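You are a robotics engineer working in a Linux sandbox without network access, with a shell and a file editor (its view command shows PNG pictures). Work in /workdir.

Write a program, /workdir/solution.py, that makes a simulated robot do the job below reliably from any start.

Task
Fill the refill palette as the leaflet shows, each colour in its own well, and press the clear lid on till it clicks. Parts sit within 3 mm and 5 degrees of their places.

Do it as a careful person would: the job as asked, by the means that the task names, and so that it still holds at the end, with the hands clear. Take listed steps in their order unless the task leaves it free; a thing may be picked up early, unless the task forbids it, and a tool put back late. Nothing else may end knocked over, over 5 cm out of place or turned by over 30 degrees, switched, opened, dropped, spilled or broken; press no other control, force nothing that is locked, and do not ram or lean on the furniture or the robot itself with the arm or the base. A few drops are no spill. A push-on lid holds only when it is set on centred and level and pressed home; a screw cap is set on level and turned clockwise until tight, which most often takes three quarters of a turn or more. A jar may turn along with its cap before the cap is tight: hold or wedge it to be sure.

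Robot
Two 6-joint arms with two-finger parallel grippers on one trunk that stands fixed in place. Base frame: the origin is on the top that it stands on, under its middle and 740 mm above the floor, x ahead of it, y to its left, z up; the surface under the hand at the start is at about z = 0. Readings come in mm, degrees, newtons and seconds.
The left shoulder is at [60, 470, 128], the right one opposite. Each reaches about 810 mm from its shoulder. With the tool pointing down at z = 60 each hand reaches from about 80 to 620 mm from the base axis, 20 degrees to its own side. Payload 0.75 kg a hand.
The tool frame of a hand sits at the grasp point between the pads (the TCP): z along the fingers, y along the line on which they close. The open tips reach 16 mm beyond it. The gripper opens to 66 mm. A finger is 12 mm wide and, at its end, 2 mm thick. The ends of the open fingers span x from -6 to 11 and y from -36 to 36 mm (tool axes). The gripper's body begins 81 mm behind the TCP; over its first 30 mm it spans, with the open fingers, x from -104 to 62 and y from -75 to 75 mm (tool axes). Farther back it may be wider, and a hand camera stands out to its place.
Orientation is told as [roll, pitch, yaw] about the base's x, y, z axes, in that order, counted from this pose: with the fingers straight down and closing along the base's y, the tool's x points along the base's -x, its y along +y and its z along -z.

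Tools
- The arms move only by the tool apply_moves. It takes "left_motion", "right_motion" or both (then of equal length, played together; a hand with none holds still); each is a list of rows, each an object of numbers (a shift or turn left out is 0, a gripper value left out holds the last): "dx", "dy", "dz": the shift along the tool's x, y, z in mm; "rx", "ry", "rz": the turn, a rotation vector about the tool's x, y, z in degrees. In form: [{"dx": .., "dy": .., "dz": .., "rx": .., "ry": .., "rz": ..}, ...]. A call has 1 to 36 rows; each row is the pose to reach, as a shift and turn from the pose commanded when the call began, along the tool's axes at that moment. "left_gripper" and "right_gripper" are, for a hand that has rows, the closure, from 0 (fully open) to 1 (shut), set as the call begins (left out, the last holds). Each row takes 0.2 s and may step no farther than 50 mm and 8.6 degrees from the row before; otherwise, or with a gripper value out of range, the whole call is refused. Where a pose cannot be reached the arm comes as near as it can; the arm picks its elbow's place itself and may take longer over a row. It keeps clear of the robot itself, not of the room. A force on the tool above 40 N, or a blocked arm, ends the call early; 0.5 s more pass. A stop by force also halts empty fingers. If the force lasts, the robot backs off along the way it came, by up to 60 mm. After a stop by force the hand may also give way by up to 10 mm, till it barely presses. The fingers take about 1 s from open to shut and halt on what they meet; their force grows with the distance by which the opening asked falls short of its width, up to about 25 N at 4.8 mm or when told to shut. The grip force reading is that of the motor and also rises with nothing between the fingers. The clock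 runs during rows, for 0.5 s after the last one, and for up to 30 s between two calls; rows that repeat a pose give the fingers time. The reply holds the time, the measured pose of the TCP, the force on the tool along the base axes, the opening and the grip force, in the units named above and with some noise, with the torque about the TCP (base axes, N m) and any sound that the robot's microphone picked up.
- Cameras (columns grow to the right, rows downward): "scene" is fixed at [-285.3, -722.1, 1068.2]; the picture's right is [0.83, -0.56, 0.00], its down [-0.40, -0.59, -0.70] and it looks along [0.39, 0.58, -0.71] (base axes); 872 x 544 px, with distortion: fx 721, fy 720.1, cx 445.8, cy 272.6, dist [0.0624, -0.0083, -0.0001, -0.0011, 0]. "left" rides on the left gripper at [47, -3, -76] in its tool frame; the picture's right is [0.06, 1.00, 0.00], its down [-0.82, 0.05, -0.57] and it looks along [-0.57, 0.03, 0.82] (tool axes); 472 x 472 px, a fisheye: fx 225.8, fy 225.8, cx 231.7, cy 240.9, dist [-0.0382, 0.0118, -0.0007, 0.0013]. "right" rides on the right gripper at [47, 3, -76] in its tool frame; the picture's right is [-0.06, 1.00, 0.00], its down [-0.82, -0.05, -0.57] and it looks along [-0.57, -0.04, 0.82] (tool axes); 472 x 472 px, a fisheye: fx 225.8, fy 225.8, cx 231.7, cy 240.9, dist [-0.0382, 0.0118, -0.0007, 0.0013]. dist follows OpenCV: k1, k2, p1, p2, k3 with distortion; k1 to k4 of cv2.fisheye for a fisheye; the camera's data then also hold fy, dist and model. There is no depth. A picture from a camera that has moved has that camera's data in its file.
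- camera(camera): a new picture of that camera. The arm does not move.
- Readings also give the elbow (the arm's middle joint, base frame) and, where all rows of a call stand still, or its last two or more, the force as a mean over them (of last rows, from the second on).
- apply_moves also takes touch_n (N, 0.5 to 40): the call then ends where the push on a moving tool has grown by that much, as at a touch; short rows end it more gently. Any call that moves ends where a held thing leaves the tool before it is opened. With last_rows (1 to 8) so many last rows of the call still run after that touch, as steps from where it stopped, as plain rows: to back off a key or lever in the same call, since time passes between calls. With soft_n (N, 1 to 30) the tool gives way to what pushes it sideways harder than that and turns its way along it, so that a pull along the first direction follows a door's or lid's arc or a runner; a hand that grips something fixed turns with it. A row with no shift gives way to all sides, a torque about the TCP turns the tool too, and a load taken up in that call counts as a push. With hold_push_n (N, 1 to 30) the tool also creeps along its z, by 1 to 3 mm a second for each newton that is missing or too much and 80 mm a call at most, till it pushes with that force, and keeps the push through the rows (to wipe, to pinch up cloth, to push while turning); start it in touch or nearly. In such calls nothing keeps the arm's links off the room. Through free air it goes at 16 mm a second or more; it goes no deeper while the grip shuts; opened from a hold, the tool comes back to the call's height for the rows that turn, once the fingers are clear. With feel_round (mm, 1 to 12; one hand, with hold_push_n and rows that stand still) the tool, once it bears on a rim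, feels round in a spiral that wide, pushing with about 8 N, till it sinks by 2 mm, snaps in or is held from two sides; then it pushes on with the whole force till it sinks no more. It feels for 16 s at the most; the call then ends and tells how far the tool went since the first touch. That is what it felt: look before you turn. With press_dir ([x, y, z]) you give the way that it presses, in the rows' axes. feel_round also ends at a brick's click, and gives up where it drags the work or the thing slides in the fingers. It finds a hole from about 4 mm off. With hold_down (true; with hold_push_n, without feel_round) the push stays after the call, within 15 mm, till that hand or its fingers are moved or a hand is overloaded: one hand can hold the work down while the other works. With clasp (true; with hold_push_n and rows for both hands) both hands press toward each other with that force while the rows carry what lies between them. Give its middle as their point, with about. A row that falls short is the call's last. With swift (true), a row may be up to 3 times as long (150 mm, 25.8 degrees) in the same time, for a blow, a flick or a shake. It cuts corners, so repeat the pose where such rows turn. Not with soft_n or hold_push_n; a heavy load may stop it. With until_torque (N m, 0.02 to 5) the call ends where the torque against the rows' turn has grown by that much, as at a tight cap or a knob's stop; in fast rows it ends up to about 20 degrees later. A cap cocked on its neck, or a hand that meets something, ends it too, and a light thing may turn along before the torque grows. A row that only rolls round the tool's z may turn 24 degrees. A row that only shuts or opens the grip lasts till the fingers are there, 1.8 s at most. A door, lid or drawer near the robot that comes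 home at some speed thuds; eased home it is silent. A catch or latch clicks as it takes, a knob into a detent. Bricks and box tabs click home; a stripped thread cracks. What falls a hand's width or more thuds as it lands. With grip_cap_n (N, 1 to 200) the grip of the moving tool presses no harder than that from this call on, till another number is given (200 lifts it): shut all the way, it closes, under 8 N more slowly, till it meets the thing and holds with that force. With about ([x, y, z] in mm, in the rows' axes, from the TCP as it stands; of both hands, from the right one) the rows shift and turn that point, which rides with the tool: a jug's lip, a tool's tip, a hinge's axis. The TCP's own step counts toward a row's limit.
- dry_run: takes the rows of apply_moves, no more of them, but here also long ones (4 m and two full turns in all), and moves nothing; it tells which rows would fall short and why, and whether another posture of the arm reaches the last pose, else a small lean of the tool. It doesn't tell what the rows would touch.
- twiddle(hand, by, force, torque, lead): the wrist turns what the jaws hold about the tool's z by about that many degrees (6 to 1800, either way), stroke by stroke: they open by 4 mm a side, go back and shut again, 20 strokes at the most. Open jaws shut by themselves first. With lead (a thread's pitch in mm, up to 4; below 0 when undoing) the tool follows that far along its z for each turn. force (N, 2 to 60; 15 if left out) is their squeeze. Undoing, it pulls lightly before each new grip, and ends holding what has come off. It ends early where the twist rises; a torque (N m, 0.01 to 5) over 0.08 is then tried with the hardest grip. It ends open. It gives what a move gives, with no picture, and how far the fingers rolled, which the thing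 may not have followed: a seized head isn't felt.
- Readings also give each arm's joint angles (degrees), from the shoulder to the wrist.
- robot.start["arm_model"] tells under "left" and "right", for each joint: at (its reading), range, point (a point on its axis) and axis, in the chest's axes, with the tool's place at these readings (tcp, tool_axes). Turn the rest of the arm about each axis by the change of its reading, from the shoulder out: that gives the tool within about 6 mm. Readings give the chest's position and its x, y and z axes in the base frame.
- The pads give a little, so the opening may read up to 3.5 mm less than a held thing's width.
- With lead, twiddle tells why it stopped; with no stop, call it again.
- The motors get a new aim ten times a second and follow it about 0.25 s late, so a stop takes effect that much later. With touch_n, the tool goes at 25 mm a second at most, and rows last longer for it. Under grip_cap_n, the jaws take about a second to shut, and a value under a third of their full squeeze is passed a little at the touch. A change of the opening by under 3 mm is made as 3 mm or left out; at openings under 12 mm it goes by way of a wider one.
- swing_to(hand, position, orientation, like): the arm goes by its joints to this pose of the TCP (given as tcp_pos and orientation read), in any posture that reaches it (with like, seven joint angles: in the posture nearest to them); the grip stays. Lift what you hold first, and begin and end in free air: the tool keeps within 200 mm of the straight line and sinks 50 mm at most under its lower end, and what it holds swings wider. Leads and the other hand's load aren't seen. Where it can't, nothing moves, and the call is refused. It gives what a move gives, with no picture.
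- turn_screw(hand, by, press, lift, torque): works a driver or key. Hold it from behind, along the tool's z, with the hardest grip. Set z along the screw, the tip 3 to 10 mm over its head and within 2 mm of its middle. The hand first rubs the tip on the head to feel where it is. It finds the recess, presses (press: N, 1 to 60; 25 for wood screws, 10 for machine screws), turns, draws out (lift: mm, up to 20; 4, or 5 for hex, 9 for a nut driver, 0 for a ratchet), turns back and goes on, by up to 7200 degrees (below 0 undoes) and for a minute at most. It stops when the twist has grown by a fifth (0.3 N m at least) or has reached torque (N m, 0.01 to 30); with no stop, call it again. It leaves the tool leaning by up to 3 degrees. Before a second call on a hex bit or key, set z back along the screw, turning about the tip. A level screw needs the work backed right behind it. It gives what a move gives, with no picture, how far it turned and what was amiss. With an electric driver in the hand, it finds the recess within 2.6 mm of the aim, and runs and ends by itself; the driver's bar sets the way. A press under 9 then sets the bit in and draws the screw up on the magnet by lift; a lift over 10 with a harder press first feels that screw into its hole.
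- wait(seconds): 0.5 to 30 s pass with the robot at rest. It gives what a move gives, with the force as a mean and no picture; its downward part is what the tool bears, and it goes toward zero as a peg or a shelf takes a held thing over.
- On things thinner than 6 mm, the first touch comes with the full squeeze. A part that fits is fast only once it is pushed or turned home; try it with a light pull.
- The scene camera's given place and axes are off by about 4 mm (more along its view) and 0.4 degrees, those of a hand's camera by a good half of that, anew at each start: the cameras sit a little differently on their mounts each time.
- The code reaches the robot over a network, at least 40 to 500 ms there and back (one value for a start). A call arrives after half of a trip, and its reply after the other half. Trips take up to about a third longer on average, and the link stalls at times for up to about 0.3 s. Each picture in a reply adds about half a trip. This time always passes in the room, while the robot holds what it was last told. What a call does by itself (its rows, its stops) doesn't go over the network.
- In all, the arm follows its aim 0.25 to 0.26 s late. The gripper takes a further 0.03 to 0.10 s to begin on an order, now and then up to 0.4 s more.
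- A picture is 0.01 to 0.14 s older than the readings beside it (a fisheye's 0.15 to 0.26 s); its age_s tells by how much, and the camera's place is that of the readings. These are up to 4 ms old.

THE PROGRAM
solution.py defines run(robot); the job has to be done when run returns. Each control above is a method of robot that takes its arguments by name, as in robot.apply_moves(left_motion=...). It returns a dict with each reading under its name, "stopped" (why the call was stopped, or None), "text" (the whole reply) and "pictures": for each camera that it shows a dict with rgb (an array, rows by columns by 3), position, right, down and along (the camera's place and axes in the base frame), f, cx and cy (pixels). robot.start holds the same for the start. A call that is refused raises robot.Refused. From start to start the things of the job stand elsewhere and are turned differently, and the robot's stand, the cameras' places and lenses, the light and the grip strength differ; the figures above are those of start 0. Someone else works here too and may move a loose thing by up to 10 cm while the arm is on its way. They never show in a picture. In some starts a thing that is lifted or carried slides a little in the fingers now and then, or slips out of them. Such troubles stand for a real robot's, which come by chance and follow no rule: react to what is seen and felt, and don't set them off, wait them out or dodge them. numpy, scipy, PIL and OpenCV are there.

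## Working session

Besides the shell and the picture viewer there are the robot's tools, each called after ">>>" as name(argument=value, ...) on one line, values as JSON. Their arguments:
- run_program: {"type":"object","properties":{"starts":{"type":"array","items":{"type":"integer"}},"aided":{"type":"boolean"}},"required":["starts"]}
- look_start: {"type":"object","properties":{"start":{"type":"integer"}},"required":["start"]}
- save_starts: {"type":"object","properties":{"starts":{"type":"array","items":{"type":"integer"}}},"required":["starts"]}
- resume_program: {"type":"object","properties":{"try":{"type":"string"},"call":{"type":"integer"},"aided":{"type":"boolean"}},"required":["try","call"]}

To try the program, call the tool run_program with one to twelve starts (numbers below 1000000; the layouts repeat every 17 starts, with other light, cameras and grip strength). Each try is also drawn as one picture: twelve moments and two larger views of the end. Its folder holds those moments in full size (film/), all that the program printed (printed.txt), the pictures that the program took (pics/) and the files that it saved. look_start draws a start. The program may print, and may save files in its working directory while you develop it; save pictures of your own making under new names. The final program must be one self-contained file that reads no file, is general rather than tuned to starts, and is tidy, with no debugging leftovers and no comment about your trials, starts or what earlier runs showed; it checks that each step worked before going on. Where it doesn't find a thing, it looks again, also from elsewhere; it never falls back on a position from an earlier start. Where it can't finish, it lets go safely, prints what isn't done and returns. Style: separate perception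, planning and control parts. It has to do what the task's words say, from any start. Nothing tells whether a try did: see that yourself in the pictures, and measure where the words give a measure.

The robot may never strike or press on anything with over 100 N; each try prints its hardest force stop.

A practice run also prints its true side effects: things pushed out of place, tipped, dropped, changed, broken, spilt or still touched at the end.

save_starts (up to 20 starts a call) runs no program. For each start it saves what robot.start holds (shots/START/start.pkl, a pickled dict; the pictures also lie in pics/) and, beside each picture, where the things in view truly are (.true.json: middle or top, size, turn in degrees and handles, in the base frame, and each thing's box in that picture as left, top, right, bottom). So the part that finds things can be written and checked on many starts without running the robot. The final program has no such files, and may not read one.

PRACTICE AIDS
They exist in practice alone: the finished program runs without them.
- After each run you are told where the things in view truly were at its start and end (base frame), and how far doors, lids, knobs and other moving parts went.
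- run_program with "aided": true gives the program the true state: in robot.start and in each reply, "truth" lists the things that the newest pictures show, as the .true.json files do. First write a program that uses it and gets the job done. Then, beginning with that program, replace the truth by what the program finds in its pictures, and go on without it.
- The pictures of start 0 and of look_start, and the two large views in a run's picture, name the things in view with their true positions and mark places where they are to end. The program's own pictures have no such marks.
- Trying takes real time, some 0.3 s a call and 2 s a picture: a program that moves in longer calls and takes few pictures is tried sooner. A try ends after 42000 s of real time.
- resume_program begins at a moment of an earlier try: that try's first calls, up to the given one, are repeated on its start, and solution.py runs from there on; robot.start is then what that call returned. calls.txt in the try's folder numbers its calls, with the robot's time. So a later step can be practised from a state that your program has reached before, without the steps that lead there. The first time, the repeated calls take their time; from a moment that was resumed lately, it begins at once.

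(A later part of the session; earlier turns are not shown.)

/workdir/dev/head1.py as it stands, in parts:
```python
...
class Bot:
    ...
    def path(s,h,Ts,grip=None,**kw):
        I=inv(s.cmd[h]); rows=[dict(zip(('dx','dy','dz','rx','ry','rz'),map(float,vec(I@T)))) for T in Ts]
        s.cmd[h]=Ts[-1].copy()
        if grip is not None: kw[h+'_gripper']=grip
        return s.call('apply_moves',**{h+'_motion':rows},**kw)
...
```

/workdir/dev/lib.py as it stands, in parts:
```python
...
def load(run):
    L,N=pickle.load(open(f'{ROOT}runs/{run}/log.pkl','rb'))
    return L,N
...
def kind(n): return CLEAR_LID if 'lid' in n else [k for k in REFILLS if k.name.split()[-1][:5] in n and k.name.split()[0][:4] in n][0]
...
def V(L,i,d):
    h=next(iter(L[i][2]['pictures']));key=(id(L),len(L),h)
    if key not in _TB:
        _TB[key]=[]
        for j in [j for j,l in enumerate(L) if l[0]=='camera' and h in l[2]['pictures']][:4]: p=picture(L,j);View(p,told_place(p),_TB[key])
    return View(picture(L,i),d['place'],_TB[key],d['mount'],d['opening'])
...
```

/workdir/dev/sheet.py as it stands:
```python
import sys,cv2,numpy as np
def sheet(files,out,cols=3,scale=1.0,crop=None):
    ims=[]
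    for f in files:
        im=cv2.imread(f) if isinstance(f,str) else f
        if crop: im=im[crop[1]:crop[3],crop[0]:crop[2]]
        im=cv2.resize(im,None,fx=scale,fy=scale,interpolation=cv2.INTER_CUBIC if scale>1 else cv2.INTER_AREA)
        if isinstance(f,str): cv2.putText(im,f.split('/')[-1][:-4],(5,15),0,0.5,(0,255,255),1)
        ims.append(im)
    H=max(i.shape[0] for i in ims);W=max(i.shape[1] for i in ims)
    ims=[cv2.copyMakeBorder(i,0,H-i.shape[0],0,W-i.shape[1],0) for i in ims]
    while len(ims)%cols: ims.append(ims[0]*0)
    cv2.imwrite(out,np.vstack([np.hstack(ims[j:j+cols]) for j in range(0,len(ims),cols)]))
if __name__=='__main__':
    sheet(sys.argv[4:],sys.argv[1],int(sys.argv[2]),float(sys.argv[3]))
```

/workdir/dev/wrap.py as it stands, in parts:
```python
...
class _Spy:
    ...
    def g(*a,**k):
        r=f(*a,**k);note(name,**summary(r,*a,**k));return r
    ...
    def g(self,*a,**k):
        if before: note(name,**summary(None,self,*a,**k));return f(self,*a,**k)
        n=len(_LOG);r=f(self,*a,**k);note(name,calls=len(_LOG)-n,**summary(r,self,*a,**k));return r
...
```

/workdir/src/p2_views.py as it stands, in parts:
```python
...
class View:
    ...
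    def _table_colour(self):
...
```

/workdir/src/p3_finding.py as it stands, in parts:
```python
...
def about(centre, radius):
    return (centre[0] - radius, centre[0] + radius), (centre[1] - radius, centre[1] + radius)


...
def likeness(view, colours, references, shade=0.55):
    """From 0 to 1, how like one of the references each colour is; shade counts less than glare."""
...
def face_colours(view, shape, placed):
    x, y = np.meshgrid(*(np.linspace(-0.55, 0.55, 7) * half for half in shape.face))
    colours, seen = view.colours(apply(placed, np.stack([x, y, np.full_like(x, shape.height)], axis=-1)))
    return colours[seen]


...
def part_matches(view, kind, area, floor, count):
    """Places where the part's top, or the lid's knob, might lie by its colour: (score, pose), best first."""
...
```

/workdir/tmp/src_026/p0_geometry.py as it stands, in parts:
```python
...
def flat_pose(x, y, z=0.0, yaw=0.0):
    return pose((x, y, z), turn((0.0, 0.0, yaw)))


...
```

View /tmp/a.png

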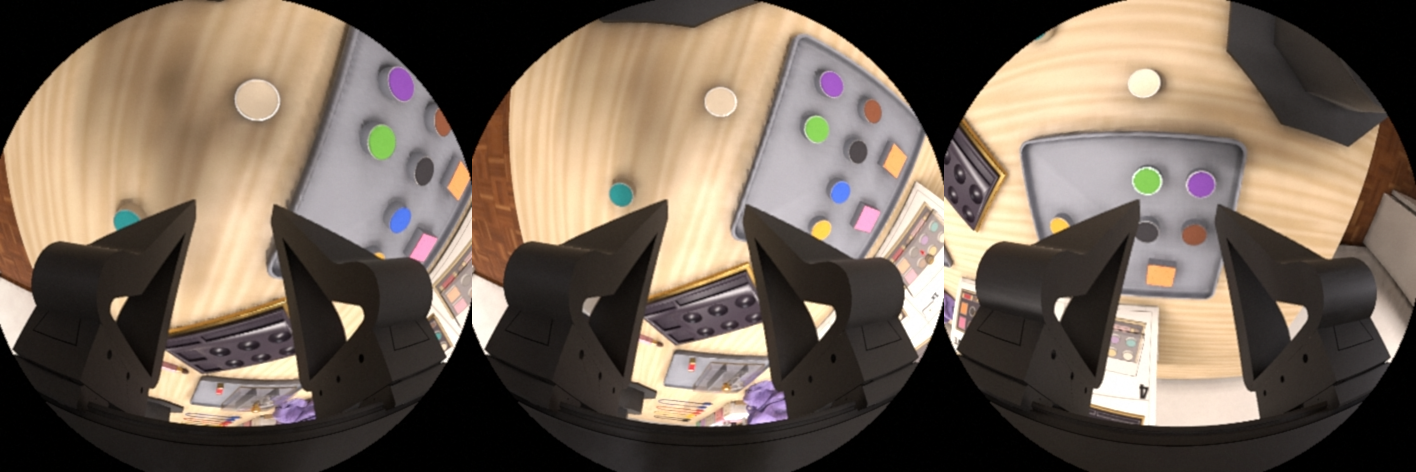

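```bash
cd /workdir; python3 dev/sm.py 030_start5102 20 60 -v | grep "cream\|look\|calib" | cut -c1-130 | head -24; python3 dev/sm.py 030_start5102 -v | grep "orange" | grep "None" | cut -c1-130 | head -14
cat > dev/z3.py <<'P'
import sys;sys.path.insert(0,'/workdir/dev')
from lib import *
L,N=load('030_start5102')
for i,t,d in N:
    if t=='look' and d['hand']=='left' and i<48:
        v=V(L,i,d);k=kind('cream eyeshadow');T=flat_pose(141,303)
        c=face_colours(v,k.shape,T)
        print(i,'table',(255/v.brightest).round(0),'own',v._table_colour().round(2) if 0 else '', 'pan',np.median(c,axis=0) if len(c) else None,'like %.2f'%likeness(v,c,k.colours).mean() if len(c) else '',[(round(s,2),g[:2,3].round()) for s,g in part_matches(v,k,about((141,303),60),4,2)])
P
python3 dev/z3.py
```

```text
  20     0 look left (273.4 98.6 74.8 y15.1 t0.2) op 66.1
  22     0 look left (200.7 88.3 90.6 y-145.0 t0.1) op 66.1
  24     0 look left (220.4 100.6 69.5 y-84.6 t0.3) op 66.1
  24     0 calibrate left off [-0.44 -0.54  0.26  1.6  -0.11 -1.05] lift 0.5 n 4 pal (254.3 61.7 0.0 y-152.1 t0.0)
  24     0 put_in_place {'part': 'cream eyeshadow'}
  26     0 look left (139.4 242.5 71.8 y-79.8 t0.3) op 36.0
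  26     0 search_part cream eyeshadow floor 4 None
  26     0 search_part cream eyeshadow floor 11 None
  26     0 search_part cream eyeshadow floor 25 None
  28     0 look left (139.4 242.8 128.0 y-80.0 t0.2) op 36.0
  28     0 search_part cream eyeshadow floor 4 None
  28     0 search_part cream eyeshadow floor 11 None
  28     0 search_part cream eyeshadow floor 25 None
  30     0 look left (199.3 170.0 126.5 y0.3 t0.4) op 36.0
  30     0 search_part cream eyeshadow floor 4 None
  30     0 search_part cream eyeshadow floor 11 None
  30     0 search_part cream eyeshadow floor 25 None
  32     0 look left (319.0 220.2 127.5 y0.1 t0.2) op 36.0
  32     0 track_part cream eyeshadow (417.3 264.2 4.0 y-0.0 t0.0) -> None
  32     0 track_part cream eyeshadow (414.3 228.2 4.0 y-0.0 t0.0) -> None
  32     0 track_part cream eyeshadow (415.8 241.7 4.0 y-0.0 t0.0) -> None
  32     0 track_part cream eyeshadow (417.3 187.7 4.0 y-0.0 t0.0) -> None
  32     0 search_part cream eyeshadow floor 4 None
  32     0 search_part cream eyeshadow floor 11 None
  69     0 search_part orange blusher floor 4 None
 124     0 search_part orange blusher floor 4 None
 149     0 search_part orange blusher floor 4 None
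 177     0 search_part orange blusher floor 4 None
 240     0 track_part orange blusher (341.1 323.2 4.4 y-95.4 t0.1) -> None
 240     0 track_part orange blusher (341.1 323.2 0.9 y-95.4 t0.1) -> None
 240     0 track_part orange blusher (341.1 324.7 4.4 y80.0 t0.0) -> None
 240     0 search_part orange blusher floor 4 None
 251     0 track_part orange blusher (338.4 326.9 4.0 y-95.2 t0.0) -> None
 261     0 track_part orange blusher (338.1 326.9 4.1 y-96.1 t0.1) -> None
 261     0 track_part orange blusher (338.1 326.9 0.6 y-96.1 t0.1) -> None
 261     0 search_part orange blusher floor 4 None
 272     0 track_part orange blusher (338.5 326.2 4.0 y-95.9 t0.0) -> None
 277     0 track_part orange blusher (338.3 326.4 4.0 y-95.9 t0.0) -> None
18 table [250. 214. 170.] own  pan None  []
20 table [249. 213. 168.] own  pan None  []
22 table [249. 212. 166.] own  pan None  []
24 table [249. 213. 168.] own  pan None  []
26 table [250. 214. 170.] own  pan [0.87 0.89 0.95] like 0.24 [(0.21, array([141., 300.]))]
28 table [254. 220. 174.] own  pan [0.94 0.95 1.02] like 0.23 [(0.22, array([141., 300.]))]
30 table [250. 214. 170.] own  pan [1.02 1.04 1.11] like 0.30 [(0.28, array([140., 298.]))]
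32 table [253. 218. 174.] own  pan None  []
34 table [255. 220. 176.] own  pan None  []
36 table [256. 221. 176.] own  pan [1.   1.15 1.4 ] like 0.85 [(0.69, array([141., 294.])), (0.19, array([141., 282.]))]
38 table [255. 220. 176.] own  pan [1.   1.07 1.14] like 0.48 [(0.49, array([140., 300.])), (0.14, array([129., 306.]))]
40 table [255. 219. 174.] own  pan [0.66 0.65 0.67] like 0.06 []
42 table [255. 220. 176.] own  pan [0.93 0.95 1.01] like 0.21 [(0.2, array([144., 302.]))]
```

```bash
cd /workdir && ls && wc -l src/* && cat src/p2_views*
```

```text
dev
pics
runs
shots
solution.py
src
start0
tmp
  100 src/p0_geometry.py
  229 src/p1_shapes.py
  201 src/p2_views.py
  305 src/p3_finding.py
  114 src/p4_arm_model.py
  333 src/p5_planning.py
  197 src/p6_control.py
  441 src/p7_job.py
 1920 total
# ======================================================================================
# Perception: pictures and the fitting of edges
# ======================================================================================

FISHEYE_FIELD = 1.06                    # radius of the lit circle over the focal length
WOOD_TINT = np.array([0.17, 0.28])      # log(red / green) and log(green / blue) of the table, roughly
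BARE_TABLE = ((30.0, 400.0), (-450.0, 450.0))


class Lens:
    def __init__(self, picture):
        self.focal = np.array([picture["f"], picture["fy"]])
        self.centre = np.array([picture["cx"], picture["cy"]])
        self.k = np.array(picture["dist"])
        self.fisheye = picture["model"] == "fisheye"
        self.size = picture["rgb"].shape[:2]

    def project(self, points):
        k = self.k
        if self.fisheye:
            radius = np.hypot(points[..., 0], points[..., 1]) + 1e-12
            angle = np.arctan2(radius, points[..., 2])
            a2 = angle * angle
            scale = angle * (1 + a2 * (k[0] + a2 * (k[1] + a2 * (k[2] + a2 * k[3])))) / radius
            return points[..., :2] * scale[..., None] * self.focal + self.centre
        depth = np.maximum(points[..., 2], 1e-3)
        x, y = np.clip(points[..., 0] / depth, -1.2, 1.2), np.clip(points[..., 1] / depth, -1.2, 1.2)
        r2 = x * x + y * y
        scale = 1 + r2 * (k[0] + r2 * (k[1] + r2 * k[4]))
        return np.stack([x * scale + 2 * k[2] * x * y + k[3] * (r2 + 2 * x * x),
                         y * scale + k[2] * (r2 + 2 * y * y) + 2 * k[3] * x * y], axis=-1) * self.focal + self.centre

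    def free_pixels(self, mount=None, opening=0.0):
        """Pixels that show the room, not the lens's rim or the hand that carries the camera."""
        free = np.zeros(self.size, np.uint8)
        free[2:-2, 2:-2] = 1
        if self.fisheye:
            rows, columns = np.indices(self.size)
            radius = np.hypot(columns - self.centre[0], rows - self.centre[1])
            free[(radius > FISHEYE_FIELD * self.focal[0]) | (rows > self.centre[1] + 0.7 * self.focal[1])] = 0
        if mount is not None:
            corners = FINGER_COVER + (0.0, opening / 2, 0.0)
            rim = np.linspace(corners, np.roll(corners, -1, axis=0), 8, axis=1).reshape(-1, 3)
            for side in (-1, 1):
                pixels = self.project(apply(invert(mount), rim * (1, side, 1)))
                cv2.fillPoly(free, [np.round(pixels).astype(np.int32)], 0)
        return free


def told_place(picture):
    return pose(picture["position"], nearest_rotation([picture["right"], picture["down"], picture["along"]]))


def grid(x_range, y_range, z, step):
    x, y = np.meshgrid(np.arange(*x_range, step), np.arange(*y_range, step))
    return np.stack([x, y, np.full_like(x, z)], axis=-1)


def look_up(image, pixels, interpolation=cv2.INTER_LINEAR):
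    flat = pixels.reshape(len(pixels), -1, 2).astype(np.float32)
    return cv2.remap(image, flat, None, interpolation).reshape(pixels.shape[:-1] + image.shape[2:])


def tint_of(colours):
    logs = np.log(np.maximum(colours, 1e-3))
    return logs[..., :2] - logs[..., 1:]


class View:
    """A picture with the camera's place. Its colours are scaled so that the table is (1, 1, 1).

    tables collects the table's colour from each picture of one camera; their median is used.
    """

    def __init__(self, picture, place, tables, mount=None, opening=0.0):
        self.lens = Lens(picture)
        self.place = place
        self.eye = place[:3, 3]
        self.free = self.lens.free_pixels(mount, opening)
        self.image = cv2.GaussianBlur(picture["rgb"].astype(np.float32) ** GAMMA, (0, 0), 0.6) ** (1 / GAMMA)
        tables.append(self._table_colour())
        self.image /= np.median(tables, axis=0)
        self.brightest = 255.0 / np.median(tables, axis=0)

    def _table_colour(self):
        colours, seen = self.colours(grid(*BARE_TABLE, 0.0, 4.0))
        colours = colours[seen]
        if len(colours) < 100:
            colours = self.image[self.free > 0][::20]
        colours = colours[colours.mean(axis=1) >= 0.6 * np.percentile(colours.mean(axis=1), 90)]
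        tints, tint = tint_of(colours), WOOD_TINT
        for width in (0.12, 0.08, 0.05, 0.04):
            weights = np.exp(-0.5 * np.sum((tints - tint) ** 2, axis=1) / width ** 2) + 1e-9
            tint = weights @ tints / weights.sum()
        level = np.percentile(colours[weights >= 0.3 * weights.max(), 1], 70)
        return max(level, 1.0) * np.exp([tint[0], 0.0, -tint[1]]).astype(np.float32)

    def project(self, points):
        return self.lens.project(apply(invert(self.place), points))

    def shows(self, pixels):
        return look_up(self.free, pixels, cv2.INTER_NEAREST) > 0

    def colours(self, points):
        pixels = self.project(points)
        return look_up(self.image, pixels), self.shows(pixels)

    def without(self, outline):
        """The same view, blind to whatever lies within these points."""
        view = copy.copy(self)
        view.free = self.free.copy()
        hull = cv2.convexHull(np.round(self.project(outline)).astype(np.int32))
        cv2.fillPoly(view.free, [hull], 0)
        return view


@dataclass
class Fit:
    pose: np.ndarray
    count: int          # number of edge points that lie on an edge of the picture
    whole: float        # their share of all the edge points
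    support: float      # their share of those in view
    shares: list        # the same for each of the edges
    doubt: np.ndarray   # standard deviation of the shifts and turns along the thing's own axes


def contrast(profiles, mark):
    """How strongly the mark shows along each profile, but for six samples at either end."""
    if mark.style == "face":
        distance = np.linalg.norm(profiles - profiles[:, :3].mean(axis=1, keepdims=True), axis=-1)
        first_change = np.clip(1.3 - distance[:, :-12] / (distance[:, 12:] + 1e-3), 0.0, 1.0)
        return (distance[:, 8:-4] - distance[:, 4:-8]) * first_change
    signal = profiles @ np.array(mark.cue, np.float32)
    if mark.style == "line":
        return signal[:, 6:-6] - np.maximum(signal[:, :-12], signal[:, 12:])
    return signal[:, 8:-4] - signal[:, 4:-8]


def find_edges(view, edges, reach):
    """Search across each edge point. Gives the pixels found, the directions, and which are in view and found."""
    pixels = view.project(edges.points)
    along = unit(view.project(edges.points + 0.1 * edges.tangents) - pixels)
    across = np.stack([-along[:, 1], along[:, 0]], axis=1)
    step = 0.25
    offsets = np.arange(-reach - 7 * step, reach + 7.5 * step, step)
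    line = pixels[:, None] + across[:, None] * offsets[None, :, None]
    profiles = sum(look_up(view.image, line + side * along[:, None]) for side in (-1, 0, 1)) / 3
    offsets, rows = offsets[6:-6], np.arange(len(pixels))
    seen = contrast(profiles, edges.mark)
    peak = np.argmax(seen * (1 - 0.4 * (offsets / reach) ** 2), axis=1).clip(1, len(offsets) - 2)
    strong = seen[rows, peak] > edges.mark.least
    light = contrast(profiles ** edges.mark.gamma, edges.mark)
    for _ in range(4):
        peak = (peak + np.argmax([light[rows, peak + i] for i in (-1, 0, 1)], axis=0) - 1).clip(1, len(offsets) - 2)
    before, top, after = (light[rows, peak + i] for i in (-1, 0, 1))
    offset = offsets[peak] + step * np.clip(0.5 * (before - after) / np.minimum(before - 2 * top + after, -1e-9), -1, 1)
    found = pixels + across * offset[:, None]
    in_view = view.shows(pixels)
    return found, across, in_view, in_view & view.shows(found) & strong & (np.abs(offset) < reach)


def fit_edges(view, edges_for, guess, spread, reaches, expected=None):
    """Move a thing from the guessed pose till its edges lie on those of the picture.

    edges_for gives the edges as seen from an eye in the thing's frame; spread is the standard deviation
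    of its pose about the expected one; reaches are the search widths, in pixels, of the rounds.
    """
    expected = guess if expected is None else expected
    state, weight = to_vector(invert(expected) @ guess), 1 / np.asarray(spread, float) ** 2
    for reach in reaches:
        placed = expected @ from_vector(state)
        model = edges_for(apply(invert(placed), view.eye))
        points = np.vstack([edges.points for edges in model])
        searches = [find_edges(view, edges.moved(placed), reach) for edges in model]
        found, across, in_view, good = (np.concatenate(column) for column in zip(*searches))

        def misses(v):
            return np.sum((view.project(apply(expected @ from_vector(v), points)) - found) * across, axis=1)

        tolerance = max(0.4, reach / 4)
        slope = np.stack([misses(state + d) - misses(state) for d in 0.01 * np.eye(6)], axis=1) / 0.01
        for _ in range(6):
            miss = misses(state)
            trust = good / (1 + (miss / tolerance) ** 2) / (2 * tolerance) ** 2
            information = slope.T @ (slope * trust[:, None]) + np.diag(weight)
            state = state - np.linalg.solve(information, slope.T @ (trust * miss) + weight * state)
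    met = good & (np.abs(misses(state)) < 0.7)
    owner = np.repeat(np.arange(len(model)), [len(edges.points) for edges in model])
    shares = np.bincount(owner, met) / np.maximum(np.bincount(owner, in_view), 1)
    return Fit(expected @ from_vector(state), int(met.sum()), met.mean(), met.sum() / max(in_view.sum(), 1),
               list(shares), np.sqrt(np.diag(np.linalg.inv(information))))


def find_mount(picture, told_mount, opening):
    """The camera's true place on the hand, from the fingers in its picture; None if they don't show well."""
    view = View(picture, told_place(picture), [])
    at_camera = pose(told_mount[:3, 3])
    model = [edges.moved(invert(at_camera)) for edges in finger_edges(opening)]
    guess = view.place @ invert(told_mount) @ at_camera
    fit = fit_edges(view, lambda eye: model, guess, (2.5, 2.5, 3.0, 0.4, 0.4, 0.4), (14, 10, 6, 3, 2, 2))
    return at_camera @ invert(fit.pose) @ view.place if fit.support > 0.7 else None
```

```bash
cd /workdir && cat src/p1_shapes* && cat src/p3_finding*
```

```text
# ======================================================================================
# Shapes of the things. A thing's frame lies in the middle of its underside, x along its length.
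# ======================================================================================

GAMMA = 2.2
HUE_GAMMA = 1.2
GREY = (0.85, 1.0, 1.3)    # colours are given as shares of the table's red, green and blue


@dataclass(frozen=True)
class Shape:
    half: tuple        # half length and half width
    height: float
    period: float      # turn after which it looks the same; 0 if it is round
    face: tuple        # half length and half width of the coloured top
    face_depth: float  # how far the colour reaches down the long sides
    grip_width: float
    grip_depth: float  # how far the fingertips reach down it
    seat_depth: float  # how far it sinks below the palette's top


@dataclass(frozen=True)
class Well:
    shape: Shape
    x: float
    y: float


@dataclass(frozen=True)
class Mark:
    """How an edge shows, going outward: as a step or a thin line towards a colour, or as the end of a face."""
    style: str
    cue: tuple
    least: float
    gamma: float = GAMMA   # the power of the picture's values that blur mixes evenly
    beyond: float = 0.0    # how far outside a face's outline it lies


@dataclass(frozen=True)
class Kind:
    name: str
    shape: Shape
    colours: tuple     # several where it shines
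    mark: Mark         # of its top's outline


WELL_RIM = Mark("step", (0.33, 0.33, 0.33), 0.012)
INSERT_SIDE = Mark("step", (1.0, 0.0, 0.0), 0.02)
BASE_SIDE = Mark("step", (-0.6, 0.0, 1.0), 0.012)
FINGER_SIDE = Mark("step", (0.33, 0.33, 0.33), 0.04)
LID_WALL = Mark("step", (-0.33, -0.33, -0.33), 0.008)
GOLD_LINE = Mark("line", (0.8, 0.0, -1.0), 0.008)
GOLD_BAND = Mark("step", (-0.3, 1.0, -0.7), 0.015, HUE_GAMMA)
PAPER_END = Mark("step", (0.0, 0.0, -1.0), 0.03)
PRINT_END = Mark("step", (0.0, 0.0, 1.0), 0.1)
METAL_RIM_END = Mark("step", (0.2, 0.0, -1.0), 0.025, beyond=0.65)
FACE_END = Mark("face", (), 0.03)


def coloured(name, shape, *colours):
    """A refill whose rim may be of any brightness, so that its outline is taken where its colour fades to grey."""
    own, grey = np.power(colours[0], HUE_GAMMA), unit(np.power(GREY, HUE_GAMMA))
    chroma = own - (own @ grey) * grey
    return Kind(name, shape, colours, Mark("step", tuple(-unit(chroma)), 0.04 * np.linalg.norm(chroma), HUE_GAMMA))


ROUND_PAN = Shape((13.0, 13.0), 13.0, 0.0, (12.0, 12.0), 0.5, 26.0, 7.0, 6.0)
SQUARE_PAN = Shape((16.0, 16.0), 13.0, 90.0, (15.0, 15.0), 0.5, 32.0, 7.0, 6.0)
BRUSH = Shape((48.0, 6.0), 12.0, 180.0, (24.7, 5.7), 12.0, 12.0, 6.5, 4.0)
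GLOSS = Shape((27.0, 6.0), 12.0, 180.0, (17.75, 5.9), 12.0, 12.0, 6.5, 4.0)
LID = Shape((89.0, 62.0), 39.0, 180.0, (11.0, 11.0), 10.0, 22.5, 16.0, 6.0)

REFILLS = (
    Kind("cream eyeshadow", ROUND_PAN, ((1.15, 1.22, 1.33),), METAL_RIM_END),
    Kind("black eyeshadow", ROUND_PAN, ((0.255, 0.28, 0.36),), FACE_END),
    coloured("gold eyeshadow", ROUND_PAN, (1.0, 0.86, 0.37)),
    coloured("brown eyeshadow", ROUND_PAN, (0.55, 0.385, 0.34)),
    coloured("teal eyeshadow", ROUND_PAN, (0.21, 0.71, 0.9)),
    coloured("purple eyeshadow", ROUND_PAN, (0.55, 0.36, 1.05)),
    coloured("blue eyeshadow", ROUND_PAN, (0.3, 0.53, 1.37)),
    coloured("green eyeshadow", ROUND_PAN, (0.48, 0.88, 0.45)),
    coloured("pink blusher", SQUARE_PAN, (1.21, 0.68, 1.17)),
    coloured("orange blusher", SQUARE_PAN, (1.2, 0.78, 0.5)),
    Kind("brush", BRUSH, ((1.1, 0.9, 1.18), (1.16, 1.1, 1.38)), FACE_END),
    coloured("lip gloss", GLOSS, (0.88, 0.22, 0.34), (0.7, 0.1, 0.18), (0.95, 0.42, 0.56), (1.05, 0.65, 0.84),
             (1.1, 0.88, 1.12), (1.18, 1.12, 1.42)),
)
CLEAR_LID = Kind("clear lid", LID, tuple((k, 0.94 * k, 0.65 * k) for k in 0.75 * 1.2 ** np.arange(10)), GOLD_LINE)

PALETTE_HALF = (90.0, 63.0)
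INSERT_HALF = (85.0, 58.0)
LEDGE_HEIGHT = 8.0
PALETTE_HEIGHT = 14.0
WELL_PLAY = 1.5
WELLS = ([Well(ROUND_PAN, x, y) for y in (36.0, -7.0) for x in (-65.0, -25.0, 15.0)]
         + [Well(SQUARE_PAN, 59.0, 36.0), Well(SQUARE_PAN, 59.0, -7.0),
            Well(BRUSH, -31.0, -44.0), Well(GLOSS, 52.0, -44.0)])
LID_WELL = Well(LID, 0.0, 0.0)
LID_INSIDE_HALF = (86.0, 59.0)
LID_LINE_HEIGHT = 3.0
LID_DEPTH = 17.0           # without its knob
LID_REST = 8.0             # height at which it lies on its tray
TRAY_FLOOR = 4.0

# The leaflet's frame lies in the middle of its lower edge, with y up the page and z towards the reader.
LEAFLET_HALF = (210.0, 152.5)
LEAFLET_SLOPE = 60.0
DIAGRAM_CENTRE = (134.0, 64.7, 0.0)     # of the view from above
DIAGRAM_SCALE = 0.688

FULL_OPENING = 66.0
FINGERTIP = np.array([3.0, 0.0, 17.4])
# Seen from the hand's camera, with y counted outward from the finger's inner face.
FINGER_SILHOUETTE = np.array([[14.04, 13.48, -10.0], [8.35, 2.38, 17.37], [7.5, 0.0, 17.37],
                              [-1.25, 0.0, 17.37], [-14.9, 3.78, -20.0]])
FINGER_COVER = np.array([[10.0, -0.7, 18.3], [-2.5, -0.7, 18.3], [-26.0, 4.5, -45.0], [-26.0, 4.5, -70.0],
                         [-10.0, 70.0, -70.0], [19.0, 70.0, -35.0], [19.0, 25.0, -25.0], [15.5, 13.0, -10.0]])


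@dataclass
class Edges:
    """Points on edges that run anticlockwise round a face."""
    points: np.ndarray
    tangents: np.ndarray
    mark: Mark

    def moved(self, placed):
        return Edges(apply(placed, self.points), self.tangents @ placed[:3, :3].T, self.mark)

    def facing(self, eye):
        """How far the eye is outside each edge."""
        return np.sum((eye - self.points) * np.cross(self.tangents, (0.0, 0.0, 1.0)), axis=1)

    def dropped(self, eye, depth):
        """The silhouette of a block: where a side is in view, its lower edge bounds it."""
        points = self.points.copy()
        points[self.facing(eye) > 0, 2] -= depth
        return Edges(points, self.tangents, self.mark)


def box_corners(centre, half):
    return np.array(centre) + np.array([[-1, -1, 0], [1, -1, 0], [1, 1, 0], [-1, 1, 0]]) * (*half, 0.0)


def outline(shape):
    """Corners of a box a little larger than the thing."""
    return np.vstack([box_corners((0.0, 0.0, z), np.add(shape.half, 1.5)) for z in (0.0, shape.height)])


def nearest_alike(placed, other, shape):
    """The pose, turned so that the thing looks the same and lies most nearly like the other pose."""
    off = wrap(yaw_of(other) - yaw_of(placed))
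    return placed @ flat_pose(0.0, 0.0, 0.0, off - wrap(off, shape.period) if shape.period else off)


def line_edges(first, last, mark, spacing, margin):
    length = np.linalg.norm(last - first)
    along = np.linspace(margin, length - margin, max(2, int((length - 2 * margin) / spacing) + 1))
    tangents = np.tile((last - first) / length, (len(along), 1))
    return Edges(first + tangents * along[:, None], tangents, mark)


def box_edges(centre, half, mark, spacing, margin):
    """The four sides of a rectangle, beginning with a short one."""
    corners = box_corners(centre, half)
    return [line_edges(corners[i - 1], corners[i], mark, spacing, margin) for i in range(4)]


def circle_edges(centre, radius, mark, count):
    angles = (np.arange(count) + 0.5) * 2 * np.pi / count
    outward = np.stack([np.cos(angles), np.sin(angles), np.zeros(count)], axis=1)
    return [Edges(np.array(centre) + radius * outward, np.cross((0.0, 0.0, 1.0), outward), mark)]


def face_edges(eye, kind, spacing=1.5):
    shape = kind.shape
    centre, half = (0.0, 0.0, shape.height), np.add(shape.face, kind.mark.beyond)
    if not shape.period:
        rim, = circle_edges(centre, half[0], kind.mark, int(6 * shape.face[0] / spacing))
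        return [rim.dropped(eye, shape.face_depth)]
    end_mark = kind.mark if shape is SQUARE_PAN else GOLD_BAND
    ends = box_edges(centre, half, end_mark, spacing * half[1] / half[0], 1.5)[::2]
    sides = box_edges(centre, half, kind.mark, spacing, 1.5)[1::2]
    return ends + [side.dropped(eye, shape.face_depth) for side in sides]


def well_edges(well):
    centre, half = (well.x, well.y, PALETTE_HEIGHT), np.add(well.shape.half, WELL_PLAY)
    if not well.shape.period:
        return circle_edges(centre, half[0], WELL_RIM, 24)
    return box_edges(centre, half, WELL_RIM, 4.0, 3.0)


def insert_edges(eye):
    sides = box_edges((0.0, 0.0, PALETTE_HEIGHT), INSERT_HALF, INSERT_SIDE, 4.0, 4.0)
    return [side.dropped(eye, PALETTE_HEIGHT - LEDGE_HEIGHT) for side in sides]


def palette_edges(eye, empty_wells, seated):
    """The palette's outline, its empty wells, and the (kind, pose) of the parts in the others."""
    edges = insert_edges(eye)
    for side in box_edges((0.0, 0.0, LEDGE_HEIGHT), PALETTE_HALF, BASE_SIDE, 4.0, 4.0):
        hidden_width = -side.facing(eye)[0] * (PALETTE_HEIGHT - LEDGE_HEIGHT) / max(eye[2] - PALETTE_HEIGHT, 1.0)
        if hidden_width < PALETTE_HALF[0] - INSERT_HALF[0] - 1.5:
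            edges.append(side.dropped(eye, LEDGE_HEIGHT))
    for well in empty_wells:
        edges += well_edges(well)
    for kind, placed in seated:
        edges += [side.moved(placed) for side in face_edges(apply(invert(placed), eye), kind, 4.0)]
    return edges


def lid_edges():
    return (box_edges((0.0, 0.0, LID_LINE_HEIGHT), LID.half, GOLD_LINE, 3.0, 4.0)
            + box_edges((0.0, 0.0, 0.0), LID_INSIDE_HALF, LID_WALL, 3.0, 4.0))


def leaflet_edges(margin=0.0):
    return box_edges((0.0, LEAFLET_HALF[1], 0.0), np.add(LEAFLET_HALF, margin), PAPER_END, 15.0, 15.0 + margin)


def finger_edges(opening):
    corners = FINGER_SILHOUETTE + (0.0, opening / 2, 0.0)
    mirrored = corners * (1, -1, 1)
    lines = []
    for first, last, spacing, margin in ((0, 1, 1.9, 4.5), (2, 3, 0.85, 1.3), (3, 4, 2.1, 6.0)):
        lines.append(line_edges(corners[first], corners[last], FINGER_SIDE, spacing, margin))
        lines.append(line_edges(mirrored[last], mirrored[first], FINGER_SIDE, spacing, margin))
    return lines
# ======================================================================================
# Perception: finding and measuring the things
# ======================================================================================

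# Standard deviations of a pose (shifts, then turns) before a picture is fitted.
ANYHOW = (30.0, 30.0, 15.0, 5.0, 5.0, 10.0)
ON_TABLE = (15.0, 15.0, 3.0, 0.5, 0.5, 10.0)
LYING = (6.0, 6.0, 6.0, 0.5, 0.5, 8.0)
ASKEW = (4.0, 4.0, 8.0, 5.0, 5.0, 8.0)
IN_HAND = (2.0, 2.0, 6.0, 1.0, 1.0, 2.0)
AT_REST = (5.0, 5.0, 1.0, 0.2, 0.2, 3.0)
SLIDE = np.array([0.6, 0.6, 3.0])            # of a part in the fingers, sideways and down

FAINT, PLAIN, VERY_PLAIN = 0.1, 0.23, 0.36   # how well a part's colour and outline show together

WOOD = ((1.0, 1.0, 1.0),)
PRINT_HAZE = np.array([0.19, 0.21, 0.23])    # what the leaflet's drawing of the lid adds to the colours
PRINT_STRENGTH = 0.56


@dataclass
class Place:
    """Where a part is looked for."""
    floor: float        # about the height of its underside
    allows: object      # a test of a pose
    least: float = 0.0  # how plainly it must show
    level: bool = True


def about(centre, radius):
    return (centre[0] - radius, centre[0] + radius), (centre[1] - radius, centre[1] + radius)


def stencil(half, yaw, step, margin=0.0, is_round=False):
    """A thing's footprint, grown by the margin, as a kernel for a map with this step."""
    reach = int(np.ceil((np.hypot(*half) + 12.0) / step))
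    x, y = np.meshgrid(*[np.arange(-reach, reach + 1) * step] * 2)
    along, across = np.abs(np.stack([x, y], axis=-1) @ turn((0.0, 0.0, yaw))[:2, :2]).transpose(2, 0, 1)
    outside = np.hypot(x, y) - half[0] if is_round else np.maximum(along - half[0], across - half[1])
    return np.clip((margin - outside) / step + 0.5, 0.0, 1.0).astype(np.float32)


def covered_mean(values, seen, kernel):
    """Mean of the values in view under the kernel, and the share of it that is in view."""
    kernel = kernel / kernel.sum()
    share = cv2.filter2D(seen, -1, kernel, borderType=cv2.BORDER_CONSTANT)
    return cv2.filter2D(values * seen, -1, kernel, borderType=cv2.BORDER_CONSTANT) / np.maximum(share, 1e-3), share


def best_matches(like, seen, points, half, yaws, border, count, is_round=False):
    """Places where a footprint is like the thing and its border is not: (score, x, y, yaw), best first."""
    step = points[0, 1, 0] - points[0, 0, 0]
    like, seen = like.astype(np.float32), seen.astype(np.float32)
    scores = []
    for yaw in yaws:
        inside, inside_share = covered_mean(like, seen, stencil(half, yaw, step, -1.0, is_round))
        ring = stencil(half, yaw, step, border, is_round) - stencil(half, yaw, step, 1.0, is_round)
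        around, around_share = covered_mean(like, seen, ring)
        scores.append((inside - around) * np.clip(np.minimum(inside_share, around_share) / 0.5, 0.0, 1.0) ** 2)
    best, best_yaw = np.max(scores, axis=0), np.argmax(scores, axis=0)
    matches = []
    for _ in range(count):
        index = np.unravel_index(np.argmax(best), best.shape)
        if best[index] <= 0:
            break
        matches.append((float(best[index]), points[index][0], points[index][1], yaws[best_yaw[index]]))
        best[np.linalg.norm(points - points[index], axis=-1) < max(min(half), 12.0)] = 0.0
    return matches


def likeness(view, colours, references, shade=0.55):
    """From 0 to 1, how like one of the references each colour is; shade counts less than glare."""
    def features(values):
        level = values.mean(axis=-1, keepdims=True)
        return tint_of(values + 0.01 + 0.05 * level), np.log(level[..., 0] + 0.05)

    tint, level = features(colours)
    scores = []
    for reference in references:
        own_tint, own_level = features(np.minimum(reference, view.brightest))
        tint_miss = np.linalg.norm(tint - own_tint, axis=-1) / (0.045 + 0.2 * np.linalg.norm(own_tint))
        level_miss = (level - own_level) / np.where(level < own_level, shade, 0.2)
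        scores.append(np.exp(-0.5 * (tint_miss ** 2 + level_miss ** 2)))
    return np.max(scores, axis=0)


def bare_table(view, area):
    """Points of the table, and how far each is from anything that isn't bare wood in this view."""
    step = 3.0
    points = grid(*area, 0.0, step)
    colours, seen = view.colours(points)
    bare = cv2.medianBlur(np.uint8(seen & (likeness(view, colours, WOOD, shade=1.0) > 0.1)), 3)
    return points, step * cv2.distanceTransform(np.pad(bare, 1), cv2.DIST_L2, 3)[1:-1, 1:-1]


def track_palette(view, guess, contents, spread):
    return fit_edges(view, lambda eye: palette_edges(eye, *contents), guess, spread, (5, 3, 2, 2), levelled(guess, 0.0))


def home_in_on_palette(view, guess, contents, spread):
    """Fits of the palette, either way round, from a rough guess."""
    rough = fit_edges(view, insert_edges, guess, spread, (20, 14, 9, 6, 4)).pose
    return [track_palette(view, rough @ flat_pose(0.0, 0.0, 0.0, yaw), contents, spread) for yaw in (0, 180)]


def best_palette(fits):
    return max((fit for fit in fits if fit.support > 0.52 and fit.count > 70), key=lambda fit: fit.count, default=None)


def search_palette(view, area, contents, spread):
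    """The palette anywhere in the area; None if nothing there fits. An end of it may be hidden."""
    points = grid(*area, PALETTE_HEIGHT - 3.0, 3.0)
    colours, seen = view.colours(points)
    darkness = np.clip((0.6 - colours[..., 0]) / 0.25, 0.0, 1.0)
    guesses = [flat_pose(x, y, 0.0, yaw) @ pose((along, 0.0, 0.0))
               for score, x, y, yaw in best_matches(darkness, seen, points, INSERT_HALF, np.arange(0, 180, 4), 11.0, 2)
               for along in (0.0, -30.0, 30.0) if score > 0.15]
    return best_palette(fit for guess in guesses for fit in home_in_on_palette(view, guess, contents, spread))


def follow_palette(view, last, contents):
    """The palette where it last lay, or else nearby; None if it doesn't show."""
    fits = [track_palette(view, last, contents, AT_REST)]
    if fits[0].support < 0.65:
        spread = np.maximum(AT_REST, (15.0, 15.0, 0.0, 0.0, 0.0, 8.0))
        found = search_palette(view, about(last[:3, 3], 230.0), contents, spread)
        fits += home_in_on_palette(view, last, contents, spread) + ([] if found is None else [found])
    return best_palette(fits)


def face_colours(view, shape, placed):
    x, y = np.meshgrid(*(np.linspace(-0.55, 0.55, 7) * half for half in shape.face))
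    colours, seen = view.colours(apply(placed, np.stack([x, y, np.full_like(x, shape.height)], axis=-1)))
    return colours[seen]


def track_part(view, kind, guess, spread, reaches=(6, 4, 3, 2, 2)):
    """The part near the guessed pose; None unless its outline, and a refill's colour, show there."""
    if kind.shape is LID:
        fit = fit_edges(view, lambda eye: lid_edges(), guess, spread, reaches)
        return fit if fit.support > 0.35 and fit.count > 80 else None
    fit = fit_edges(view, lambda eye: face_edges(eye, kind), guess, spread, reaches)
    colours = face_colours(view, kind.shape, fit.pose)
    if len(colours) < 10 or likeness(view, colours, kind.colours, shade=1.5).mean() < 0.25:
        return None
    return fit if fit.support > 0.45 and fit.count >= 12 else None


def standing_out(colours):
    """From 0 to 1, how much each colour of a map differs from the usual one around it."""
    usual = cv2.medianBlur(np.uint8(np.clip(100 * colours, 0, 255)), 37) / 100
    return np.clip(np.linalg.norm(colours - usual, axis=-1) / (0.25 * np.linalg.norm(usual, axis=-1) + 0.02), 0.0, 1.0)


def part_matches(view, kind, area, floor, count):
    """Places where the part's top, or the lid's knob, might lie by its colour: (score, pose), best first."""
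    shape = kind.shape
    points = grid(*area, floor + shape.height - shape.face_depth / 3, 1.5)
    colours, seen = view.colours(points)
    like = likeness(view, colours, kind.colours) * (standing_out(colours) if shape is LID else 1.0)
    is_round = shape in (ROUND_PAN, LID)
    yaws = np.zeros(1) if is_round else np.arange(0.0, shape.period, 10.0)
    matches = best_matches(like, seen, points, shape.face, yaws, 7.0, count, is_round)
    return [(score, flat_pose(x, y, floor, yaw)) for score, x, y, yaw in matches if score > 0.12]


def lid_about_knob(view, placed):
    """The pose turned so that most of the lid's rim shows."""
    def showing(turned):
        return sum(find_edges(view, edges.moved(turned), 2.5)[3].sum() for edges in lid_edges())

    return max((placed @ flat_pose(0.0, 0.0, 0.0, yaw) for yaw in range(0, 180, 2)), key=showing)


def shows_whole(shape, fit):
    """Whether a long thing's ends show, so that the fit can't have slid along it."""
    if shape is LID:
        return fit.count > 130 and np.sort(np.maximum(fit.shares[:4], fit.shares[4:]))[1] > 0.4
    return shape.period != 180.0 or min(fit.shares[:2]) > 0.25


def search_part(view, kind, area, place):
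    """The part wherever it shows most plainly in the area; None if it doesn't show."""
    best, least = None, place.least
    reaches = (2, 2) if not view.lens.fisheye else (5, 4, 3, 2, 2) if place.level else (12, 9, 6, 4, 3, 2, 2)
    for score, guess in part_matches(view, kind, area, place.floor, 8):
        if score > least and place.allows(guess):
            guess = lid_about_knob(view, guess) if kind.shape is LID else guess
            fit = track_part(view, kind, guess, LYING if place.level else ASKEW, reaches)
            if fit is not None and shows_whole(kind.shape, fit) and score * fit.whole > least:
                least, best = score * fit.whole, fit
    return best


def at_height(view, shape, placed, z):
    """The pose, slid along the line of sight to this height."""
    ray = apply(placed, (0.0, 0.0, LID_LINE_HEIGHT if shape is LID else shape.height)) - view.eye
    return pose(ray * (z - placed[2, 3]) / ray[2]) @ placed


def track_held(view, kind, expected):
    """The part in the fingers, which may have slid down in them; None if it doesn't show."""
    fits = (track_part(view, kind, raised(expected, -slide), IN_HAND, (6, 4, 2, 2))
            for slide in np.arange(0.0, kind.shape.grip_depth, 3.5))
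    best = max((fit for fit in fits if fit is not None and shows_whole(kind.shape, fit)),
               key=lambda fit: fit.count, default=None)
    nearby = Place(expected[2, 3], lambda guess: is_near(guess, expected, 25.0, 360.0))
    return best or search_part(view, kind, about(expected[:3, 3], 45.0), nearby)


def height_after_slide(view, shape, seen, expected):
    """Only the lid is large enough to show its distance. A refill is put where it has had to slide the least."""
    if shape is LID:
        return seen[2, 3]
    level = at_height(view, shape, seen, expected[2, 3])
    shift = pose_change(level, expected)[:3] / SLIDE
    rate = pose_change(at_height(view, shape, level, level[2, 3] + 1.0), level)[:3] / SLIDE
    return expected[2, 3] - shift @ rate / (rate @ rate)


def stands_on_wood(view, shape, placed):
    around = box_edges((0.0, 0.0, 0.0), np.add(shape.half, 7.0), None, 3.0, 0.0)
    colours, seen = view.colours(apply(placed, np.vstack([side.points for side in around])))
    return np.sum(seen & (likeness(view, colours, WOOD, shade=1.5) > 0.1)) > 0.4 * seen.sum()


def crossing(sights, shape):
    """Where the part stands, from the (eye, pose) of two views: where their lines of sight to its top meet."""
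    eyes = np.array([eye for eye, _ in sights])
    rays = unit(np.array([apply(placed, (0.0, 0.0, shape.height)) for _, placed in sights]) - eyes)
    across = np.eye(3) - rays[:, :, None] * rays[:, None, :]
    top = np.linalg.solve(across.sum(axis=0), np.einsum("nij,nj->i", across, eyes))
    rotation = sights[-1][1][:3, :3]
    return pose(top - rotation[:, 2] * shape.height, rotation)


def lid_pose(seen):
    return levelled(seen, seen[2, 3]) if tilt_of(seen) < 2.5 else seen


def likely_pose(view, shape, seen, floor):
    """Where the part lies, from one view. A refill is too small to show its distance, so it is put on the floor."""
    if shape is LID:
        return lid_pose(seen)
    floor = 0.0 if stands_on_wood(view, shape, seen) else floor
    return levelled(at_height(view, shape, seen, floor), floor)


def resting_pose(view, shape, seen, first_eye, first, floor_known):
    """Where the part lies, from this view and the likely pose in a first one."""
    if shape is LID:
        return lid_pose(seen)
    floor = first[2, 3]
    rise = crossing([(first_eye, first), (view.eye, seen)], shape)[2, 3] - floor
    height = max(0.0, floor + (rise / 4 if floor_known and rise < 7.5 else rise))
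    return levelled(at_height(view, shape, seen, height), height)


def shows_at(view, kind, placed):
    fit = track_part(view, kind, placed, LYING)
    return fit is not None and is_near(at_height(view, kind.shape, fit.pose, placed[2, 3]), placed, 2.5, 5.0)


def search_leaflet(view, area):
    """The leaflet with its lower edge anywhere in the area, facing the robot; None if it doesn't show."""
    step = 10.0
    feet = grid(*area, 0.0, step).reshape(-1, 1, 3)
    inside, outside = (np.vstack([side.points[::2] for side in leaflet_edges(margin)]) for margin in (-step, step))
    best_score, best = 0.0, None
    for yaw in range(-126, -53, 3):
        facing = pose(rotation=turn((0.0, 0.0, yaw)) @ turn((LEAFLET_SLOPE, 0.0, 0.0)))
        (paper, seen), (beyond, seen_too) = (view.colours(feet + apply(facing, ring)) for ring in (inside, outside))
        scores = np.sum(np.clip(paper[..., 2] - beyond[..., 2], -0.2, 0.2) * seen * seen_too, axis=1)
        if scores.max() > best_score:
            best_score, best = scores.max(), pose(feet[np.argmax(scores), 0]) @ facing
    if best is None:
        return None
    fit = fit_edges(view, lambda eye: leaflet_edges(), best, (10.0, 5.0, 10.0, 1.0, 3.0, 1.0), (10, 7, 4, 3, 2))
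    return fit if fit.support > 0.45 and fit.count > 20 else None


def read_leaflet(view, leaflet):
    """Which refill the view from above shows in each well; None if it isn't clear."""
    frame = box_edges((0.0, 0.0, 0.0), np.multiply(PALETTE_HALF, DIAGRAM_SCALE), PRINT_END, 4.0, 4.0)
    diagram = leaflet @ pose(DIAGRAM_CENTRE)
    fit = fit_edges(view, lambda eye: frame, diagram, (6.0, 6.0, 6.0, 1.0, 1.0, 2.0), (9, 6, 4, 2))
    margin = box_edges((0.0, 0.0, 0.0), np.multiply(PALETTE_HALF, DIAGRAM_SCALE) + 6.0, None, 4.0, 0.0)
    paper, seen = view.colours(apply(fit.pose, np.vstack([side.points for side in margin])))
    if fit.support < 0.6 or seen.mean() < 0.6:
        return None
    light = np.median(paper[seen].mean(axis=1))
    misses = np.full((len(WELLS), len(REFILLS)), 9.0)
    for row, well in enumerate(WELLS):
        spots = grid(*about((well.x, well.y), 0.5 * well.shape.face[1]), 0.0, 1.0)
        colours, seen = view.colours(apply(fit.pose, spots * DIAGRAM_SCALE))
        if seen.mean() < 0.4:
            return None
        printed = np.median(colours[seen], axis=0) / light
        for column, kind in enumerate(REFILLS):
            if kind.shape is well.shape:
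                misses[row, column] = np.linalg.norm(printed - PRINT_HAZE - PRINT_STRENGTH * np.array(kind.colours[0]))
    rows, columns = linear_sum_assignment(misses)
    if misses[rows, columns].max() > 0.22 or np.any(columns != misses.argmin(axis=1)):
        return None
    return [REFILLS[column] for column in columns]
```

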